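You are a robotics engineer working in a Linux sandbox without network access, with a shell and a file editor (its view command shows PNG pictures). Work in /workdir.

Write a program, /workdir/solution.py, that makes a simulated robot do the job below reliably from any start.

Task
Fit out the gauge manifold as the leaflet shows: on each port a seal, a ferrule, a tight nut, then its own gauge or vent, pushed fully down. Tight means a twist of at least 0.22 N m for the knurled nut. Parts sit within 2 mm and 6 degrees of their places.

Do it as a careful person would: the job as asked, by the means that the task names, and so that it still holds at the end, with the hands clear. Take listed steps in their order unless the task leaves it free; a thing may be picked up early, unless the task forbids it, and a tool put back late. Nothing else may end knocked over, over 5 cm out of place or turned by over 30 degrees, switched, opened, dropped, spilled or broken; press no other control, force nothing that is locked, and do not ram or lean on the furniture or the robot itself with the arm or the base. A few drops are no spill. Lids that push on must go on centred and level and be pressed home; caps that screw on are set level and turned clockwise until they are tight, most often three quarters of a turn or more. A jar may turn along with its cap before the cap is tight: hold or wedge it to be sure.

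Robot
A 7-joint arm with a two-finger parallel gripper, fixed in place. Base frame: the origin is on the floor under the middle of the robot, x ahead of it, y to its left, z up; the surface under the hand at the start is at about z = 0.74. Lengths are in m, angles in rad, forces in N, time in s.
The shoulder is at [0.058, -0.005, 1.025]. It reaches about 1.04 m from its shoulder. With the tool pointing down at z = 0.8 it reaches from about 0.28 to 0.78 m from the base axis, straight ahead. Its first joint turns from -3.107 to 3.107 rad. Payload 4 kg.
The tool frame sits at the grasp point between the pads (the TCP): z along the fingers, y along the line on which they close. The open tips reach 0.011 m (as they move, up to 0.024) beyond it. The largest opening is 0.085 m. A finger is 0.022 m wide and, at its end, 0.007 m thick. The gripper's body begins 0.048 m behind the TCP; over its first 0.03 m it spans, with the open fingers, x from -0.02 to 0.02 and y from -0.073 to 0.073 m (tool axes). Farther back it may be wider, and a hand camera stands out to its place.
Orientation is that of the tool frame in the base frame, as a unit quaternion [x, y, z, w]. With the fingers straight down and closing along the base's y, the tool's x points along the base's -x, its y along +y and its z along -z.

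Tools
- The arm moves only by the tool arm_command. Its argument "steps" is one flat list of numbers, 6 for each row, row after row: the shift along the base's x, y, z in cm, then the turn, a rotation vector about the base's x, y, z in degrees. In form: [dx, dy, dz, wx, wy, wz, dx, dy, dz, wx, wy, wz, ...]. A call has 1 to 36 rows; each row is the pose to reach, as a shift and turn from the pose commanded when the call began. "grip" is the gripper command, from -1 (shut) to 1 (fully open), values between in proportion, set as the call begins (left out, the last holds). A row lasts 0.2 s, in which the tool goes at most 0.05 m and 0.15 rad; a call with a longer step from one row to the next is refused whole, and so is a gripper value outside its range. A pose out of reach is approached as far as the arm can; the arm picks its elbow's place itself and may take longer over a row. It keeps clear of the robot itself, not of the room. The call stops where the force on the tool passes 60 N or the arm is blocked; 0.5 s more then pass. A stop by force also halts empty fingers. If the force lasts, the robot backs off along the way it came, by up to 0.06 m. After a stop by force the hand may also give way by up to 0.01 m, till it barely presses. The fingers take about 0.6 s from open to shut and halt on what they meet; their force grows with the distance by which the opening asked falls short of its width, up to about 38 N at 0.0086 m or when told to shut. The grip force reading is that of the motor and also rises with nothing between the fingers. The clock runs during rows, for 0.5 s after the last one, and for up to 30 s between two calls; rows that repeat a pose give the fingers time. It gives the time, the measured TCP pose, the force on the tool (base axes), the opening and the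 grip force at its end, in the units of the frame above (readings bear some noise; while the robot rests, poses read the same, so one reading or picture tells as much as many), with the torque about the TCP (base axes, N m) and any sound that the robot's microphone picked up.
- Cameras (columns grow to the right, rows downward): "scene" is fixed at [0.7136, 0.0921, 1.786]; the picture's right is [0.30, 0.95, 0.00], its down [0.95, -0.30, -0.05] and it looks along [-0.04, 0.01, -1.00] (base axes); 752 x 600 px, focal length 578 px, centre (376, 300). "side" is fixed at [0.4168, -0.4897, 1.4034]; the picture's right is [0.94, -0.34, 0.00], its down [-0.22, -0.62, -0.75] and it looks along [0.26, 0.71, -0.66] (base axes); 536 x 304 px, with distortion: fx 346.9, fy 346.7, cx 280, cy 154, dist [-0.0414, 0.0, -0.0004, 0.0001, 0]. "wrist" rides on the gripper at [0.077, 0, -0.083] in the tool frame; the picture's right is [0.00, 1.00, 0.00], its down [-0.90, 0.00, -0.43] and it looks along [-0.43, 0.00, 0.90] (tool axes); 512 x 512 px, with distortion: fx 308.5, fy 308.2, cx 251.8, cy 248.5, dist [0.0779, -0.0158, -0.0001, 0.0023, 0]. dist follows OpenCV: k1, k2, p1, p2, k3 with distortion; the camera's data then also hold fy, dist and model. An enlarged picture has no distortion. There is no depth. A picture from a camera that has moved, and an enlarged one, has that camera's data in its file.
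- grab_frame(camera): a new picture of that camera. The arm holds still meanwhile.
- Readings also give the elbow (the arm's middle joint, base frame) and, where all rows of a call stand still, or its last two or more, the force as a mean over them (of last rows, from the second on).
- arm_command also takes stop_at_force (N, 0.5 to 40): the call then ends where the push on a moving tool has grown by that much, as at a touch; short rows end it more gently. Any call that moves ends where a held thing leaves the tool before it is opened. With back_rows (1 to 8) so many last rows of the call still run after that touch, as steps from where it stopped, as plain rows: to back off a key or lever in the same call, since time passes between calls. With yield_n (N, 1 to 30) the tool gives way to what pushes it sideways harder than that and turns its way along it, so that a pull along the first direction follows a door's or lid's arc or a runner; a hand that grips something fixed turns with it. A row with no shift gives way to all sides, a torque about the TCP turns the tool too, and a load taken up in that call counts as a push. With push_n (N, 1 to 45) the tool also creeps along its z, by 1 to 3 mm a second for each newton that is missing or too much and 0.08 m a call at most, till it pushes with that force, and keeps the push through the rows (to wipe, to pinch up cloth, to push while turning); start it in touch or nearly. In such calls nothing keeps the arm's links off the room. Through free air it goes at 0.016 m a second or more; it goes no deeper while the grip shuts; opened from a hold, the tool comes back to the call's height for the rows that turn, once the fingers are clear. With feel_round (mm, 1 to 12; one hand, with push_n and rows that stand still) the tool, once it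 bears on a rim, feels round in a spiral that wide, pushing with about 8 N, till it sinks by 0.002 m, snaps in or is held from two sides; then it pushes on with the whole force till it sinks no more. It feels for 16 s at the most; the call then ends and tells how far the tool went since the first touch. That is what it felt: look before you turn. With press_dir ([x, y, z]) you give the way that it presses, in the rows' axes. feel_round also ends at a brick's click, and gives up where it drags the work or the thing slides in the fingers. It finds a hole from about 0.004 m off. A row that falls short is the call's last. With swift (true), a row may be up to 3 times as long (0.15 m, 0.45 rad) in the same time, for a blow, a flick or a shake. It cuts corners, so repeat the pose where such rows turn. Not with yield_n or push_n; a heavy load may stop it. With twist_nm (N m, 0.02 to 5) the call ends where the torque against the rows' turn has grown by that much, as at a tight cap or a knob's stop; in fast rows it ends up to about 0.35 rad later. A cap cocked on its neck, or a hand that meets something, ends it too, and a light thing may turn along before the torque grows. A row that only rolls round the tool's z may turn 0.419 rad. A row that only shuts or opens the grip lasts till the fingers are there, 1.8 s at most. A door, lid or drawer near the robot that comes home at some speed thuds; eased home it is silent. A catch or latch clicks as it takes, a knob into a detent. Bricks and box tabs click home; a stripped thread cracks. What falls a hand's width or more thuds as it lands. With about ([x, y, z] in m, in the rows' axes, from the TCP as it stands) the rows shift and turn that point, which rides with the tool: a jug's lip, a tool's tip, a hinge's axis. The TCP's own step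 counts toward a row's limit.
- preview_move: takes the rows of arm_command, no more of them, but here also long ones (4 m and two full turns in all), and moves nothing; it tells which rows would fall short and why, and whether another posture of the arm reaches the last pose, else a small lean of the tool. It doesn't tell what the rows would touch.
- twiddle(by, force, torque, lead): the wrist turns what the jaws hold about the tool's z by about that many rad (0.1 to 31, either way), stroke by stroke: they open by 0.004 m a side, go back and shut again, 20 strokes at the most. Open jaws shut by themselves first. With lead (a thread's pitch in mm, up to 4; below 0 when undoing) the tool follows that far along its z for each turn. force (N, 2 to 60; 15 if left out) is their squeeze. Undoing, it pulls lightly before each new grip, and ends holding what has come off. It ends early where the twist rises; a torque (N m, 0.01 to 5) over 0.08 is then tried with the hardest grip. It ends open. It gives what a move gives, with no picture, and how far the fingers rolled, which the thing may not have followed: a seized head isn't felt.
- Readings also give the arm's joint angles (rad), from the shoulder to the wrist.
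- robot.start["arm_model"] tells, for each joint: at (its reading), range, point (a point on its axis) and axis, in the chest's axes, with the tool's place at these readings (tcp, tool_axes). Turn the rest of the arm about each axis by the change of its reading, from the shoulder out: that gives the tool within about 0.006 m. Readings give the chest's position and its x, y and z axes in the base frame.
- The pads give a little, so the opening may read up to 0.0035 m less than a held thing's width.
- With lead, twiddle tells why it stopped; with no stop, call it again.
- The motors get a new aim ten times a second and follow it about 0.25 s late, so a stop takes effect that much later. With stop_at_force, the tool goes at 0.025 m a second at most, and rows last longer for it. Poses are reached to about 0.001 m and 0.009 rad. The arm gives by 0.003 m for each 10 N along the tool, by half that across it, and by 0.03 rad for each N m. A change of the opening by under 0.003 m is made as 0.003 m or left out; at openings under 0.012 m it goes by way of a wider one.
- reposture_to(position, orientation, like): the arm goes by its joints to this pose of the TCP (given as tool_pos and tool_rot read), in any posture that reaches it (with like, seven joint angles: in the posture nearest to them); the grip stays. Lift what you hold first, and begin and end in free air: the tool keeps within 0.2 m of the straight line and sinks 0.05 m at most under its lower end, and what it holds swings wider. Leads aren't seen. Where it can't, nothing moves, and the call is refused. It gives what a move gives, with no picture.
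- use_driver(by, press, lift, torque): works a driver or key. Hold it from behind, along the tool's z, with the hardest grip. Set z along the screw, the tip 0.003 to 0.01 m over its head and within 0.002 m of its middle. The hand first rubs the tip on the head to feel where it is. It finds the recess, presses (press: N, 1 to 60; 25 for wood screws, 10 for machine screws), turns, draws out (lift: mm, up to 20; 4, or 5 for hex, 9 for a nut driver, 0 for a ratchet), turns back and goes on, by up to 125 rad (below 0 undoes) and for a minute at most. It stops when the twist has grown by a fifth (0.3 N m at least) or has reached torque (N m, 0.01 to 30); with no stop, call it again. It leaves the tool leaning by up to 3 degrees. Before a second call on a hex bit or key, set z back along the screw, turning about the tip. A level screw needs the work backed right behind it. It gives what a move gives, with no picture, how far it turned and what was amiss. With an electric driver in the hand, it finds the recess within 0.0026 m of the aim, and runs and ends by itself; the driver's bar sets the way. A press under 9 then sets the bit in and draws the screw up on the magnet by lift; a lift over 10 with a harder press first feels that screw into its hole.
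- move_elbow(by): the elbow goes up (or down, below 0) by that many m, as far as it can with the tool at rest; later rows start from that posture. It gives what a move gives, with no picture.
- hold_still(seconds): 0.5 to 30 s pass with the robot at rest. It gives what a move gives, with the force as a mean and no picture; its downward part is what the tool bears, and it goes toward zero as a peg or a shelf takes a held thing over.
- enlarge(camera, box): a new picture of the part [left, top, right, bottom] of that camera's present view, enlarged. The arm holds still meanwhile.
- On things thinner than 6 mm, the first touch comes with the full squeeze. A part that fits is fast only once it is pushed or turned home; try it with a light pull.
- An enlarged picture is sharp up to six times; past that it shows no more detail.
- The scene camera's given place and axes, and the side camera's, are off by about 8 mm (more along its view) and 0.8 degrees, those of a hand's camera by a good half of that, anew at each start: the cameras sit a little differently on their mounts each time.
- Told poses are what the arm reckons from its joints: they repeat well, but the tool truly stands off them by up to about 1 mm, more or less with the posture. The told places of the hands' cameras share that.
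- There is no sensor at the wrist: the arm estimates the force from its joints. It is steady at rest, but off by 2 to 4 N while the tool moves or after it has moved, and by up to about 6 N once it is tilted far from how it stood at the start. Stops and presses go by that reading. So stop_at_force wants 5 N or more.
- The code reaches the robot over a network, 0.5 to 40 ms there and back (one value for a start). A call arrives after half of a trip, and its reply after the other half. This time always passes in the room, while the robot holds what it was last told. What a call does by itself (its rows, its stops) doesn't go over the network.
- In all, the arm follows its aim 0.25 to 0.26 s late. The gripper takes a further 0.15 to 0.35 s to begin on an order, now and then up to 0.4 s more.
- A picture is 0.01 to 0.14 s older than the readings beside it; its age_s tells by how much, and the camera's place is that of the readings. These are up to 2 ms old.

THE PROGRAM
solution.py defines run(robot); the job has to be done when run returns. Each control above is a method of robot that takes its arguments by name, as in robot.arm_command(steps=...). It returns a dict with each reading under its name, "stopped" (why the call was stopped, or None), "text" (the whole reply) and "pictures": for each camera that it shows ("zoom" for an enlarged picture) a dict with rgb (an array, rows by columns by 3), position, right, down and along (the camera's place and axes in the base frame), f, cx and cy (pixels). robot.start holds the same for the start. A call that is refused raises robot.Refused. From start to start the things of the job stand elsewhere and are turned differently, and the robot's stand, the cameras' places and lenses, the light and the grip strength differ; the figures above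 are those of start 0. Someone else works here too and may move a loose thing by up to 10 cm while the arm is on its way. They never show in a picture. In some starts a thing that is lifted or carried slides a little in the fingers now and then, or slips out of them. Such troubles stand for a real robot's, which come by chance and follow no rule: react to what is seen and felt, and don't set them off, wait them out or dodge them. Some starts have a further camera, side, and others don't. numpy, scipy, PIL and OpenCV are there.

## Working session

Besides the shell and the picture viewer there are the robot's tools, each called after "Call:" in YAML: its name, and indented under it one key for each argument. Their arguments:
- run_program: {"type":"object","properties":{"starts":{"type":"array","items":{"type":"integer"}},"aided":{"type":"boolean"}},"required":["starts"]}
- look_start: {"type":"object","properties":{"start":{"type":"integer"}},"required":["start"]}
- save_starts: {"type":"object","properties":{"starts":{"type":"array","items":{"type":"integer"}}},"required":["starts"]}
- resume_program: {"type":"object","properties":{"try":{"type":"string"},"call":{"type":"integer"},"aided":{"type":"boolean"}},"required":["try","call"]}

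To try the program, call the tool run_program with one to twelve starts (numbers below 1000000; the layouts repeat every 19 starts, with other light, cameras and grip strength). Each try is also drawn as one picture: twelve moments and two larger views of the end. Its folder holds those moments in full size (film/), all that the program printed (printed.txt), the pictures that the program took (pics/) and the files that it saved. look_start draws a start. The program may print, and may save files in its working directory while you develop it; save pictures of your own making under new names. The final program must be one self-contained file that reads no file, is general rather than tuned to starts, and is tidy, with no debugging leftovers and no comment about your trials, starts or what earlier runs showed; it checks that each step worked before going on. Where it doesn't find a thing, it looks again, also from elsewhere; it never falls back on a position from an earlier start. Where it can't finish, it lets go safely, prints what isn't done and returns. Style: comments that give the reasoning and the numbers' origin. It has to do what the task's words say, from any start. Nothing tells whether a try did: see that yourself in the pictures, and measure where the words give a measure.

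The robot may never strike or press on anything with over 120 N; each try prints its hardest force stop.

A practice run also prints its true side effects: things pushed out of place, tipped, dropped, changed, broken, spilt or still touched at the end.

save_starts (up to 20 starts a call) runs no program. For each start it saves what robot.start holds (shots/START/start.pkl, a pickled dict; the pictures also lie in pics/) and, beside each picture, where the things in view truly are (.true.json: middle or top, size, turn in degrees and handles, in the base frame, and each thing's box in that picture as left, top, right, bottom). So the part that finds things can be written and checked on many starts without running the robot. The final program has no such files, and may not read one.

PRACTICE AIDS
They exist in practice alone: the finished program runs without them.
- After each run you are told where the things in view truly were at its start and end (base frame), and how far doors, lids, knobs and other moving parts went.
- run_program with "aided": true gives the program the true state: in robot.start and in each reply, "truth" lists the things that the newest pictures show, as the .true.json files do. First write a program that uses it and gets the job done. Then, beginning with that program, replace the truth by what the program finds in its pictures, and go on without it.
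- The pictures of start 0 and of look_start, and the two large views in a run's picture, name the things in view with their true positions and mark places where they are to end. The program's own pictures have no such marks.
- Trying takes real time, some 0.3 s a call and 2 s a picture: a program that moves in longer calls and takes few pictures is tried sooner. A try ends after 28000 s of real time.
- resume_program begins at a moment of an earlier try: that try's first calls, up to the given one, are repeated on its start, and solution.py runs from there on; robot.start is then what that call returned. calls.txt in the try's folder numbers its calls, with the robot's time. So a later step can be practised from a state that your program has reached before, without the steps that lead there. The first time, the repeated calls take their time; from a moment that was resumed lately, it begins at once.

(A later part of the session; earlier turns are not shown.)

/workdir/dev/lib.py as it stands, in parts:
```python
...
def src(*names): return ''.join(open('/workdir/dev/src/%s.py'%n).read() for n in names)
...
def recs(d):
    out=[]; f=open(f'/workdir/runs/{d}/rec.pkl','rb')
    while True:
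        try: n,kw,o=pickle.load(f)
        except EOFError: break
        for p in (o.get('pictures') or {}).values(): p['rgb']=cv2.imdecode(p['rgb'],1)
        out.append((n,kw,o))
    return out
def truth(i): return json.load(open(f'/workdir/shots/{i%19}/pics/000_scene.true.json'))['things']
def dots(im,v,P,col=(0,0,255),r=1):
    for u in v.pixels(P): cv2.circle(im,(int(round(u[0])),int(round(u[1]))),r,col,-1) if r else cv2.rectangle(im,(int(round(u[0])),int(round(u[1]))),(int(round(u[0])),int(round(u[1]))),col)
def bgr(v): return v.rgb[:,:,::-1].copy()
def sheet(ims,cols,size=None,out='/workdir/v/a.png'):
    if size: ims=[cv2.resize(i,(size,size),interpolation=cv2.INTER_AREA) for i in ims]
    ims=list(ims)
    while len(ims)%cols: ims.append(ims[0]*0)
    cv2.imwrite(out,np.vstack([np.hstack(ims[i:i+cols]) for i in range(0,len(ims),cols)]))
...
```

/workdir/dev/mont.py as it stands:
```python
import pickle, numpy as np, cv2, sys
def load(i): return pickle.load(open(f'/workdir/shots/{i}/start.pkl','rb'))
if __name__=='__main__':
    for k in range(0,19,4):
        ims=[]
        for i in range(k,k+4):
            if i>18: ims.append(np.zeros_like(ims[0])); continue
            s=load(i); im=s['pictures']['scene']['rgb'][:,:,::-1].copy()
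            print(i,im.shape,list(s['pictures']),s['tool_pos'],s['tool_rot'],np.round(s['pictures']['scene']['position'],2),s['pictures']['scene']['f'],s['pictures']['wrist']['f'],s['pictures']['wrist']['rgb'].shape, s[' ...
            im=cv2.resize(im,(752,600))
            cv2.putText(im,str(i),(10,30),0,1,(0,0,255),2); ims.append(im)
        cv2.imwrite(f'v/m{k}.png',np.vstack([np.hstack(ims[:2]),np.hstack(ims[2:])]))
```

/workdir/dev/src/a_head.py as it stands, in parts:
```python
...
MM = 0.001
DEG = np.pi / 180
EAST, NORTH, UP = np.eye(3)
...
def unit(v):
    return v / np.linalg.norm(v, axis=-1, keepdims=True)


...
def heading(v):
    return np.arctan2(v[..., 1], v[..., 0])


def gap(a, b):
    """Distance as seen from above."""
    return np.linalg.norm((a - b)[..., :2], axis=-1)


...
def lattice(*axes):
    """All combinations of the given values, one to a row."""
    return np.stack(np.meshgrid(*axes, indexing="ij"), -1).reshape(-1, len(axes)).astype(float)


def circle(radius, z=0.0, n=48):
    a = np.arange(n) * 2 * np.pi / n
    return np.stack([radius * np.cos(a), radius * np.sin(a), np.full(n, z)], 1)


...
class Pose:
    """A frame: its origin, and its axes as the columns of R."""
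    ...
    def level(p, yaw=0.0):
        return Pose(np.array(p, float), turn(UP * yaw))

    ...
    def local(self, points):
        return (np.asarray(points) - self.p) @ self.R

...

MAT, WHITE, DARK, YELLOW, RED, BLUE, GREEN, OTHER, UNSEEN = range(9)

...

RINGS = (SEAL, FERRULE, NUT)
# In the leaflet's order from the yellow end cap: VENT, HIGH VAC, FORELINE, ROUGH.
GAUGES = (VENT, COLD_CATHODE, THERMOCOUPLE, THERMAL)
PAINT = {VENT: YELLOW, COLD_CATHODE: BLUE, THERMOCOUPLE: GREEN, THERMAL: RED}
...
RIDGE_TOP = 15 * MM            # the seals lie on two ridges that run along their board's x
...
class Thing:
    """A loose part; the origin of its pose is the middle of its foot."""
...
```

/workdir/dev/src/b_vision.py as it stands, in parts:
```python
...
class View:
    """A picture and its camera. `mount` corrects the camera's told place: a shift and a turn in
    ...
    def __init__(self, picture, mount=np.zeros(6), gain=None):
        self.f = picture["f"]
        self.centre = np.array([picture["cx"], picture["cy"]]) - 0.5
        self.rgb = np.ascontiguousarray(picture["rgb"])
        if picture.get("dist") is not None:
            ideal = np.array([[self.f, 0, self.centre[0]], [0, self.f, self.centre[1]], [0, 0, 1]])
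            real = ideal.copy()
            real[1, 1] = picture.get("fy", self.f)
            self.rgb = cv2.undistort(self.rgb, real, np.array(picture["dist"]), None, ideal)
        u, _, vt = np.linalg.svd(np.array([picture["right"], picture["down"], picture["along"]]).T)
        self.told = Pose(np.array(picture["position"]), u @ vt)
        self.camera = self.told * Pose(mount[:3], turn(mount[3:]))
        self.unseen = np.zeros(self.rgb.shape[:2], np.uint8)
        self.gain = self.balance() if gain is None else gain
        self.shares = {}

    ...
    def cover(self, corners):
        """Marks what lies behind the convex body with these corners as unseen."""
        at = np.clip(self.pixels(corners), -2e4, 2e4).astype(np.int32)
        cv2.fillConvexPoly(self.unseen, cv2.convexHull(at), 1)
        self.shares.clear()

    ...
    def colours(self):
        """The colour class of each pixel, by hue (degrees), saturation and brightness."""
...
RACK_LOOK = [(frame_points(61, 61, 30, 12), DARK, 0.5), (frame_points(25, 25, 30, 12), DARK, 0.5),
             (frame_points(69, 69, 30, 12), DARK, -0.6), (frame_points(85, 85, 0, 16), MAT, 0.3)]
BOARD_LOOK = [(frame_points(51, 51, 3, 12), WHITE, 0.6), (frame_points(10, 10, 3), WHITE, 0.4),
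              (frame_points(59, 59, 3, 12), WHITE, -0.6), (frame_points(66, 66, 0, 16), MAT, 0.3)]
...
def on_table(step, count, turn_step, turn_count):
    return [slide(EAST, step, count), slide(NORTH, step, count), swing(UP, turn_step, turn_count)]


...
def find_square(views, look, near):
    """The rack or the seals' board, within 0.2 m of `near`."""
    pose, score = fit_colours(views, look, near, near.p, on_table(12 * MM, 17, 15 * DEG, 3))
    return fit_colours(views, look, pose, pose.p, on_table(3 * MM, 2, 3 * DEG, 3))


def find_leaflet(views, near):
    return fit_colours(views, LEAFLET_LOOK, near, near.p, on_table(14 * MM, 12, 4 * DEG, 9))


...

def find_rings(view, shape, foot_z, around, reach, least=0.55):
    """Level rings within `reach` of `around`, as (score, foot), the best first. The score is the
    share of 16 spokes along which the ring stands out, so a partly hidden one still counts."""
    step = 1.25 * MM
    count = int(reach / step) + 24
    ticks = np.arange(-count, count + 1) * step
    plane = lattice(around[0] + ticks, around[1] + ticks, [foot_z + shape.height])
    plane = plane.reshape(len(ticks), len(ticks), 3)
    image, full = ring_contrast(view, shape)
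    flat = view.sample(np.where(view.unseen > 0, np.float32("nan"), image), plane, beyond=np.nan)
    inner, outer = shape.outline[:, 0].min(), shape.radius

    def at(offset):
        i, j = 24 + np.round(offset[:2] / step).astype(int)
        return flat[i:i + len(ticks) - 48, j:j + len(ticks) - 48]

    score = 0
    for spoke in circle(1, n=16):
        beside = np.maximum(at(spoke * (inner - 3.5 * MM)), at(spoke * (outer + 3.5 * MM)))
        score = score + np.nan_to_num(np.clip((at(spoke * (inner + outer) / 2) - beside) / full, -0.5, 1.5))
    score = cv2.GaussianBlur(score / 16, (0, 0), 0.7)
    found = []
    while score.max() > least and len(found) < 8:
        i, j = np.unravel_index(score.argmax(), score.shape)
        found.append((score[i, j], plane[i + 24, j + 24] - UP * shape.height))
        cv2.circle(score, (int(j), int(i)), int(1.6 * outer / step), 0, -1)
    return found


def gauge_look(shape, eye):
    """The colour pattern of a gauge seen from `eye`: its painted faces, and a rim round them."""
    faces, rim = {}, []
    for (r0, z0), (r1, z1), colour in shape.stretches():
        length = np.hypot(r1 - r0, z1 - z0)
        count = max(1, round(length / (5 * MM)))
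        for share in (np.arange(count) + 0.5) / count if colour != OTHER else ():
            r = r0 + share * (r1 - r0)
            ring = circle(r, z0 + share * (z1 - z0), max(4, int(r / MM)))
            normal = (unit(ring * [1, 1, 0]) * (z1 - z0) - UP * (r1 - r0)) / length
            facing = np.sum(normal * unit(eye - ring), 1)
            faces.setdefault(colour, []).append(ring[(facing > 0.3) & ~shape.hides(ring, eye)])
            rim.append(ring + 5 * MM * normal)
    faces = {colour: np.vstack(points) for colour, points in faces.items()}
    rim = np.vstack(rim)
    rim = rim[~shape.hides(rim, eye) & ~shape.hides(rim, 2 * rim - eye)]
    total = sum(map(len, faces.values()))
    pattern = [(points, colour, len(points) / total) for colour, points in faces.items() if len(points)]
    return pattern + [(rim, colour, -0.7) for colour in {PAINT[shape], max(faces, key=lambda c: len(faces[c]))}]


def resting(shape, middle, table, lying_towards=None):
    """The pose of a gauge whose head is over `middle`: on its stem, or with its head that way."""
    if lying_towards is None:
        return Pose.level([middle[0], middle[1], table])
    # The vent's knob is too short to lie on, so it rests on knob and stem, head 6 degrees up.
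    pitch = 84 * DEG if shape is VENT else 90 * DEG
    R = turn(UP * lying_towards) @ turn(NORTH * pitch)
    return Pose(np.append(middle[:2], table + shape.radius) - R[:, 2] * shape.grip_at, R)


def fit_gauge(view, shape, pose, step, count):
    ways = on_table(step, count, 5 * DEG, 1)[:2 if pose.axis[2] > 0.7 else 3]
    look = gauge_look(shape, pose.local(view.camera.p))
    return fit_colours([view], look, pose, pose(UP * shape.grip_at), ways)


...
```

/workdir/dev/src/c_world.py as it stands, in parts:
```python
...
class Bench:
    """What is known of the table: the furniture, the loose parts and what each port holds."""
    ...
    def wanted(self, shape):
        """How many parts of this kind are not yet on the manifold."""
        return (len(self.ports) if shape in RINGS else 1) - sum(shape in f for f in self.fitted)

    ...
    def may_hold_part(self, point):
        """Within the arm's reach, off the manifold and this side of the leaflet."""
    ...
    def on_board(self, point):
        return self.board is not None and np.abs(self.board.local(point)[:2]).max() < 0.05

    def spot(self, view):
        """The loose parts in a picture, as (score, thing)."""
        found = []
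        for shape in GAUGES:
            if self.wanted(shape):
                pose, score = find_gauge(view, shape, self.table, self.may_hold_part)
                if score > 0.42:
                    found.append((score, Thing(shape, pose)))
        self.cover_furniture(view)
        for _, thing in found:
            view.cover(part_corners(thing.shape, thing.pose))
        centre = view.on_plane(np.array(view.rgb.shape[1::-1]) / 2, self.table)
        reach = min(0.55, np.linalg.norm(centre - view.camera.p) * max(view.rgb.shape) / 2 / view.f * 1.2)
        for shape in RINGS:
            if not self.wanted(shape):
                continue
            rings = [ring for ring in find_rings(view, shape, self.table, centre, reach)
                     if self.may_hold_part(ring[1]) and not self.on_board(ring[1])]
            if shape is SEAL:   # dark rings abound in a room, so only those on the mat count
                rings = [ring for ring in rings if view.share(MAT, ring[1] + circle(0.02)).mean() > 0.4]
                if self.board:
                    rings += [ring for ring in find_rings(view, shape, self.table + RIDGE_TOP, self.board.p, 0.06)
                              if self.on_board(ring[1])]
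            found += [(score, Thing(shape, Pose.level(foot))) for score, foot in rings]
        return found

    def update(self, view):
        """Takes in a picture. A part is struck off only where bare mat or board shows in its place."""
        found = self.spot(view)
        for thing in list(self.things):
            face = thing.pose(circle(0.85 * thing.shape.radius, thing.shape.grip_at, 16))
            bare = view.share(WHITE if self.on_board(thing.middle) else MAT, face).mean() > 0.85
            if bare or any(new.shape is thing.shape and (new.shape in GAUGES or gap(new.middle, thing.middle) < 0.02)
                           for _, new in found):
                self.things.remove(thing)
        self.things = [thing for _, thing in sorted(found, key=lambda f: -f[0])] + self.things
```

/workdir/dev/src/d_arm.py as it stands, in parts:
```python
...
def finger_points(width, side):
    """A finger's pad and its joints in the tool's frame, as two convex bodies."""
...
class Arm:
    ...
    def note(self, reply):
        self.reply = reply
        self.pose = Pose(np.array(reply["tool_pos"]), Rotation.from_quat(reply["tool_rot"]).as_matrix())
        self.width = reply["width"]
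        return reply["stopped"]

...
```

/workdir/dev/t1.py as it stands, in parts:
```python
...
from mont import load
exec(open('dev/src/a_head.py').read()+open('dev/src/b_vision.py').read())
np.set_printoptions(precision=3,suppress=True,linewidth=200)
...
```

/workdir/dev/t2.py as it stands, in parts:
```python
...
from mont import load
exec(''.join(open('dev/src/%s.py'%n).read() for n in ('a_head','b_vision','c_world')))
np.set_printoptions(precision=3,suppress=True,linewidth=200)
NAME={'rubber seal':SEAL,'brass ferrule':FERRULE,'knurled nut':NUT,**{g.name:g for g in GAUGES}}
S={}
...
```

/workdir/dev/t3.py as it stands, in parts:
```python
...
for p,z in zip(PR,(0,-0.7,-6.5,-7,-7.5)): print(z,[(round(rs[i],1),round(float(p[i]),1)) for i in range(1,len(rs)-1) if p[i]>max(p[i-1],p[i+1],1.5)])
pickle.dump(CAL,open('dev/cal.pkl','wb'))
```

```bash
cd /workdir; python3 - <<'E'
s=open('dev/src/a_head.py').read()
a=s.index("MAT, WHITE, DARK"); b=s.index("RINGS = (SEAL")
s=s[:a]+'''MAT, WHITE, DARK, YELLOW, RED, BLUE, GREEN, OTHER, STEEL, BRASS = range(10)
SHINE = {STEEL: WHITE, BRASS: YELLOW}   # bare metal has a colour only where it mirrors the ceiling


class Shape:
    """A turned part. Its outline runs up the outside and, for a ring, down the inside, as
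    (radius, height over the foot) and, for a gauge, the finish of the stretch that follows."""

    def __init__(self, name, outline, creases, grip_at=0.0):
        self.name = name
        self.outline = np.array([row[:2] for row in outline]) * MM
        self.finishes = [row[-1] for row in outline]
        self.creases = np.array(creases) * MM   # the circles that show as edges
        self.radius, self.height = self.outline.max(0)
        self.grip_at = grip_at * MM             # the height at which the pads bear
        # The section on a 0.25 mm raster, shrunk so that no surface hides itself.
        section = np.zeros((480, 128), np.uint8)
        cv2.fillPoly(section, [np.round(self.outline / (0.25 * MM) + [0, 8]).astype(np.int32)], 1)
        self.section = cv2.erode(section, np.ones((3, 3), np.uint8))

    def hides(self, points, eye):
        """Which points, given in the part's frame, it hides from an eye in that frame."""
        walk = points[:, None] + unit(eye - points)[:, None] * np.geomspace(MM, 0.11, 40)[:, None]
        r = np.clip(np.hypot(walk[..., 0], walk[..., 1]) / (0.25 * MM) + 0.5, 0, 127).astype(int)
        z = np.clip(walk[..., 2] / (0.25 * MM) + 8.5, 0, 479).astype(int)
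        return self.section[z, r].any(1)

    def stretches(self):
        return zip(self.outline, self.outline[1:], self.finishes)

    def edges(self, eye):
        """Points on the visible creases and long flanks, and the way the edge runs at each."""
        points = [circle(r, z, 72) for r, z in self.creases]
        ways = [np.cross(UP, ring) for ring in points]
        for (r0, z0), (r1, z1), _ in self.stretches():
            if r0 == r1 and z1 - z0 > 10 * MM and np.hypot(*eye[:2]) > 1.3 * r0:
                spread = np.arccos(r0 / np.hypot(*eye[:2]))
                for a in heading(eye) + np.array([-spread, spread]):
                    points.append(lattice([r0 * np.cos(a)], [r0 * np.sin(a)], np.arange(z0, z1, MM)))
                    ways.append(np.tile(UP, (len(points[-1]), 1)))
        points, ways = np.vstack(points), unit(np.vstack(ways))
        seen = ~self.hides(points, eye)
        return points[seen], ways[seen]


SEAL = Shape("seal", [(10, 2), (10.6, 0.6), (13.4, 0.6), (14, 2), (13.4, 3.4), (10.6, 3.4)],
             creases=[(14, 2), (10, 2)], grip_at=2)
FERRULE = Shape("ferrule", [(14, 0), (14, 9), (13, 10), (10.7, 10), (9.8, 9), (9.8, 0)],
                creases=[(14, 9), (13, 10), (10.7, 10), (9.8, 9)], grip_at=7)
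NUT = Shape("nut", [(20.5, 0), (20.5, 17), (19.7, 18), (11.3, 18), (10, 17), (10, 14), (17, 14), (17, 0)],
            creases=[(20.5, 17), (19.7, 18), (11.3, 18), (10, 17)], grip_at=9)
PORT = Shape("port", [(15, 0), (15, 9), (16.8, 11), (16.8, 19.3), (16.2, 20), (15, 20), (14.2, 19.3),
                      (14.2, 12.8), (10.6, 12.8), (9.9, 12), (9.9, 0)],
             creases=[(16.8, 19.3), (16.2, 20), (15, 20), (14.2, 19.3), (10.6, 12.8)])

STEM = [(0, 0, OTHER), (9.5, 0, STEEL), (9.5, 42, OTHER)]
VENT = Shape("vent fitting",
             STEM + [(13, 42, BRASS), (13, 70, BRASS), (4.5, 70, OTHER), (4.5, 76, YELLOW),
                     (17.3, 76, YELLOW), (17.3, 92, YELLOW), (0, 92, YELLOW)],
             creases=[(9.5, 0), (13, 42), (13, 70), (17.3, 76), (17.3, 92)], grip_at=84)
COLD_CATHODE = Shape("cold cathode gauge",
                     STEM + [(17, 42, STEEL), (17, 50, BLUE), (25, 50, BLUE), (25, 94, BLUE),
                             (23, 96, BLUE), (7, 96, STEEL), (7, 110, STEEL), (0, 110, STEEL)],
                     creases=[(9.5, 0), (25, 50), (25, 94), (23, 96), (7, 110)], grip_at=78)
THERMOCOUPLE = Shape("thermocouple gauge",
                     STEM + [(16, 42, GREEN), (16, 82, GREEN), (15, 82, DARK), (15, 94, DARK),
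                             (4, 94, DARK), (4, 105, DARK), (0, 105, DARK)],
                     creases=[(9.5, 0), (16, 42), (16, 82), (15, 94), (4, 105)], grip_at=70)
THERMAL = Shape("thermal gauge",
                STEM + [(13, 42, STEEL), (13, 50, RED), (20, 50, RED), (20, 97, RED), (17, 100, RED),
                        (6, 100, DARK), (6, 108, DARK), (0, 108, DARK)],
                creases=[(9.5, 0), (20, 50), (20, 97), (17, 100), (6, 108)], grip_at=80)

'''+s[b:]
open('dev/src/a_head.py','w').write(s)
s=open('dev/src/b_vision.py').read()
a=s.index("        if picture.get(\"dist\")"); b=s.index("        u, _, vt")
s=s[:a]+s[b:]
a=s.index("def gauge_look"); b=s.index("def resting")
s=s[:a]+'''def gauge_look(shape, pose, camera):
    """The colour pattern of a gauge: its faces, and a rim round them that lacks its colours. Small
    faces weigh by the root of their size, as it is they that tell standing from lying."""
    eye, up = pose.local(camera), pose.R[2]
    faces, rim = {}, []
    for (r0, z0), (r1, z1), finish in shape.stretches():
        length = np.hypot(r1 - r0, z1 - z0)
        count = max(1, round(length / (4 * MM)))
        for share in (np.arange(count) + 0.5) / count if finish != OTHER else ():
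            r = r0 + share * (r1 - r0)
            ring = circle(r, z0 + share * (z1 - z0), max(5, int(1.5 * r / MM)))
            normal = (unit(ring * [1, 1, 0]) * (z1 - z0) - UP * (r1 - r0)) / length
            sight = unit(eye - ring)
            facing = np.sum(normal * sight, 1)
            shows = (facing > 0.35) & ~shape.hides(ring, eye)
            if finish in SHINE:
                shows &= (2 * facing[:, None] * normal - sight) @ up > 0.4
            else:
                rim += [ring + 3.5 * MM * normal, ring + 7 * MM * normal]
            faces.setdefault(SHINE.get(finish, finish), []).extend(ring[shows])
    faces = {colour: np.array(points) for colour, points in faces.items() if len(points) > 2}
    rim = np.vstack(rim)
    rim = rim[~shape.hides(rim, eye) & ~shape.hides(rim, 2 * rim - eye)]
    rim = rim[::1 + len(rim) // 120]
    total = sum(np.sqrt(len(points)) for points in faces.values())
    return ([(points[::1 + len(points) // 90], colour, np.sqrt(len(points)) / total) for colour, points in faces.items()]
            + [(rim, colour, -1.0) for colour in {PAINT[shape], max(faces, key=lambda c: len(faces[c]))}])


'''+s[b:]
s=s.replace("gauge_look(shape, pose.local(view.camera.p))","gauge_look(shape, pose, view.camera.p)")
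s=s.replace("ways = on_table(step, count, 5 * DEG, 1)","ways = on_table(step, count, 8 * DEG, 1)")
open('dev/src/b_vision.py','w').write(s)
s=open('dev/src/c_world.py').read()
a=s.index("        for shape in RINGS:\n            if not self.wanted"); b=s.index("    def update")
s=s[:a]+'''        # Nuts stand out best, and a ferrule's shadow can pass for a seal: hence order and limits.
        for shape, least in ((NUT, 0.8), (FERRULE, 0.55), (SEAL, 0.8)):
            if not self.wanted(shape):
                continue
            rings = [ring for ring in find_rings(view, shape, self.table, centre, reach, least)
                     if not self.on_board(ring[1])]
            if shape is SEAL:   # dark rings abound in a room, so only those on the mat count
                rings = [ring for ring in rings if view.share(MAT, ring[1] + circle(0.02)).mean() > 0.4]
                if self.board:
                    rings += [ring for ring in find_rings(view, shape, self.table + RIDGE_TOP, self.board.p, 0.06, 0.6)
                              if self.on_board(ring[1])]
            found += [(score, Thing(shape, Pose.level(foot))) for score, foot in rings if self.may_hold_part(foot)
                      and all(gap(foot, other.middle) > 0.02 for _, other in found if other.shape in RINGS)]
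        return found

'''+s[b:]
open('dev/src/c_world.py','w').write(s)
s=open('dev/src/b_vision.py').read()
s=s.replace("around, reach, least=0.55)","around, reach, least)")
open('dev/src/b_vision.py','w').write(s)
E
python3 dev/t2.py $(seq 0 56) | grep -v '\[\]$' | cut -c1-250
cat > dev/t4.py <<'E'
import sys; sys.path.insert(0,'dev')
from lib import *
exec(src('a_head','b_vision','c_world','d_arm'))
NAME={'rubber seal':SEAL,'brass ferrule':FERRULE,'knurled nut':NUT,**{g.name:g for g in GAUGES}}
CAL=pickle.load(open('dev/cal.pkl','rb')); ims=[]
for d in sys.argv[1:]:
    R=recs(d); x=CAL[d]; m=Pose.level(x[6:9],x[9]); b=Bench(m); V=[]
    for n,k,o in R:
        if 'tool_pos' in o: tool=Pose(np.array(o['tool_pos']),Rotation.from_quat(o['tool_rot']).as_matrix()); w=o['width']
        if n=='enlarge' and len(V)<3:
            v=View(o['pictures']['zoom'],x[:6]); V.append(v)
            for side in (-1,1):
                for body in finger_points(w+2*MM,side): v.cover(tool(body))
    b.rack,rs=find_square(V,RACK_LOOK,m*Pose.level([0.3,0,0])); b.board,bs=find_square(V,BOARD_LOOK,m*Pose.level([-0.28,0,0]))
    b.leaflet,ls=find_leaflet(V,m*Pose.level([0,-0.22,0],np.pi)); print(d,rs,bs,ls,b.board.p,b.board.yaw/DEG)
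    T=[t for t in truth(int(d.split('start')[1])) if t['name'] in NAME]
    for v in V:
        t0=time.time(); F=b.spot(v); msg=[]; im=bgr(v); im[v.unseen>0]//=2
        for sc,th in F:
            dd,k=min([(gap(np.array(t['centre']),th.middle),k) for k,t in enumerate(T) if NAME[t['name']] is th.shape])
            msg.append('%s%s %.2f/%.1f'%(th.shape.name[:7],'' if (T[k]['tilt']<20)==th.upright else ' POSE!',sc,dd*1000)); dots(im,v,th.pose(th.shape.edges(th.pose.local(v.camera.p))[0]),r=0)
        print('  %.1fs'%(time.time()-t0),', '.join(msg)); ims.append(im)
sheet(ims[:9],3)
E
python3 dev/t4.py 016_start{2,1,9,3}
```

```text
2 1.3s leaf [ 0.06  -0.153] 1.36 ['FALSE thermal gauge 0.72 [0.716 0.655 0.76 ] up=False', 'miss thermal gauge [0.691, 0.646, 0.794]']
4 1.5s leaf [ 0.015 -0.171] 1.30 ['miss rubber seal [0.52, -0.19, 0.757]']
5 1.7s leaf [ 0.007 -0.15 ] 1.24 ['miss brass ferrule [0.674, 0.223, 0.745]']
7 1.3s leaf [-0.066 -0.157] 1.30 ['miss brass ferrule [0.715, 0.207, 0.745]']
10 1.5s leaf [-0.01 -0.15] 1.30 ['miss brass ferrule [0.77, 0.057, 0.745]']
18 1.2s leaf [ 0.032 -0.19 ] 1.15 ['FALSE vent fitting 0.51 [0.723 0.177 0.753] up=False', 'miss brass ferrule [0.473, 0.198, 0.745]', 'miss vent fitting [0.722, 0.137, 0.786]', 'miss knurled nut [0.507, 0.058, 0.749]']
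19 1.5s leaf [-0.052 -0.188] 1.34 ['miss brass ferrule [0.728, 0.135, 0.745]']
21 1.5s leaf [ 0.066 -0.153] 1.27 ['FALSE thermal gauge 0.68 [0.729 0.698 0.76 ] up=False', 'miss thermal gauge [0.691, 0.646, 0.794]']
23 1.7s leaf [ 0.013 -0.166] 1.27 ['miss rubber seal [0.579, -0.179, 0.757]', 'miss rubber seal [0.568, -0.12, 0.757]', 'miss knurled nut [0.682, -0.07, 0.749]']
24 2.1s leaf [ 0.004 -0.148] 1.31 ['miss brass ferrule [0.674, 0.223, 0.745]', 'miss knurled nut [0.517, -0.073, 0.749]']
28 1.9s leaf [-0.032 -0.192] 1.33 ['FALSE thermocouple gauge 0.55 [0.464 0.356 0.756] up=False', 'miss thermocouple gauge [0.493, 0.288, 0.793]']
29 1.8s leaf [-0.009 -0.155] 1.35 ['miss brass ferrule [0.53, 0.326, 0.745]']
38 1.9s leaf [-0.058 -0.19 ] 1.22 ['miss brass ferrule [0.728, 0.135, 0.745]']
40 2.0s leaf [ 0.061 -0.15 ] 1.30 ['FALSE thermal gauge 0.73 [0.704 0.665 0.76 ] up=False', 'miss thermal gauge [0.691, 0.646, 0.794]']
43 2.2s leaf [ 0.008 -0.152] 1.28 ['miss brass ferrule [0.674, 0.223, 0.745]', 'miss knurled nut [0.517, -0.073, 0.749]']
44 2.3s leaf [-0.028 -0.148] 1.37 ['miss brass ferrule [0.583, 0.217, 0.745]', 'miss knurled nut [0.526, -0.117, 0.749]']
50 1.4s leaf [ 0.092 -0.163] 1.28 ['FALSE vent fitting 0.86 [0.342 0.623 0.786] up=True', 'miss vent fitting [0.344, 0.621, 0.754]']
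53 1.2s leaf [-0.088 -0.138] 1.26 ['FALSE thermal gauge 0.65 [0.674 0.579 0.76 ] up=False', 'miss thermal gauge [0.64, 0.527, 0.794]']
54 1.2s leaf [-0.091 -0.16 ] 1.27 ['miss brass ferrule [0.684, 0.231, 0.745]']
vent fitting [0.749 0.792 0.877 0.904 0.969]
cold cathode gauge [0.669 0.699 0.781 0.83  0.896]
thermocouple gauge [0.447 0.546 0.711 0.75  0.837]
thermal gauge [0.571 0.716 0.766 0.812 0.869]
nut [0.861 1.405 1.5   1.5   1.5  ]
ferrule [0.561 0.682 0.959 1.149 1.404]
seal [0.851 1.232 1.303 1.341 1.442]
016_start2 0.78853947 0.8217718 0.8690098 [ 0.678 -0.096  0.74 ] 82.1904386886431
  1.0s vent fi 0.85/2.0, cold ca POSE! 0.65/43.9, thermoc 0.79/1.7, nut 1.50/0.9, nut 1.50/1.2, nut 1.50/1.9, ferrule 1.27/1.0, ferrule 1.27/0.6, ferrule 1.26/1.7, seal 1.40/0.6, seal 1.39/1.1, seal 1.38/1.1, seal 1.34/1.3
  0.3s nut 1.50/0.6, nut 1.50/0.8, nut 1.24/2.3, nut 0.84/1.8, ferrule 1.18/1.4, seal 1.35/0.6, seal 1.30/1.1, seal 1.30/1.1, seal 1.29/1.0
  1.2s vent fi 0.63/684.9, cold ca 0.88/1.4, thermoc 0.85/2.0, thermal 0.65/0.9, ferrule 1.33/1.5, ferrule 0.79/1.2, ferrule 0.56/1.4
016_start1 0.7565852 0.77958304 0.8524978 [ 0.639 -0.082  0.74 ] 55.511356497095086
  0.9s vent fi 0.92/1.7, cold ca 0.76/1.9, thermoc 0.61/2.3, thermal 0.79/2.0, nut 1.50/1.7, nut 1.50/1.3, nut 1.07/1.4, ferrule 1.29/2.0, ferrule 1.06/3.2, ferrule 1.06/1.7, ferrule 0.70/0.8, seal 1.36/1.4, seal 1.33/2.1, seal 1.33/1.3
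  0.6s vent fi 0.54/388.1, thermal 0.75/1.8, nut 1.50/1.2, nut 1.50/1.0, nut 1.33/4.1, ferrule 1.34/2.8, ferrule 1.26/1.3, ferrule 1.16/1.7, seal 1.31/0.8, seal 1.30/1.0, seal 1.29/1.2, seal 1.26/1.5
  1.1s vent fi 0.96/2.0, cold ca 0.89/2.0, thermoc 0.84/2.9, thermal 0.86/3.1, nut 1.50/1.2, nut 1.50/0.7, ferrule 1.32/1.6
016_start9 0.6808861 0.79353553 0.8119042 [ 0.698 -0.209  0.741] 102.73156105628976
  1.0s vent fi 0.91/1.5, cold ca 0.76/2.0, thermoc 0.43/442.4, thermal 0.59/3.5, nut 1.50/1.5, nut 1.50/2.3, nut 1.50/1.9, ferrule 1.17/1.4, ferrule 1.13/1.0, ferrule 1.07/1.5, ferrule 1.03/1.7, seal 1.35/1.3, seal 1.33/2.0, seal 1.33/2.1, seal 1.31/2.8
  0.4s nut 1.50/1.8, nut 1.50/1.8, nut 1.50/1.6, nut 1.50/1.3, ferrule 1.27/1.3, ferrule 1.02/1.6, seal 1.30/0.9, seal 1.28/0.6, seal 1.26/1.3, seal 1.25/2.5
  1.0s vent fi 0.99/1.7, cold ca 0.66/2.2, thermoc 0.85/3.2, thermal 0.83/2.1, ferrule 1.12/1.2, ferrule 1.05/1.5, ferrule 1.01/1.7
016_start3 0.747569 0.75229096 0.849916 [ 0.341 -0.529  0.74 ] 65.33910930258689
  0.7s vent fi 0.92/2.0, cold ca 0.90/3.5, thermoc 0.80/1.1, nut 1.50/0.7, nut 1.50/1.0, nut 1.50/2.9, nut 1.12/3.4, ferrule 1.04/2.6, ferrule 0.90/1.7, seal 1.35/1.7, seal 1.33/2.0, seal 1.06/1.6, seal 0.78/3.3
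  0.7s vent fi 0.52/2.5, nut 1.50/1.5, nut 1.50/1.8, ferrule 1.21/2.5, seal 1.30/1.9, seal 1.29/1.6, seal 1.27/1.7, seal 1.18/2.9
  1.1s vent fi 0.93/1.9, cold ca 0.89/1.8, thermoc 0.81/0.8, thermal 0.82/1.2, nut 1.10/2.1, ferrule 1.34/1.1, ferrule 0.81/1.0, ferrule 0.78/1.1
```

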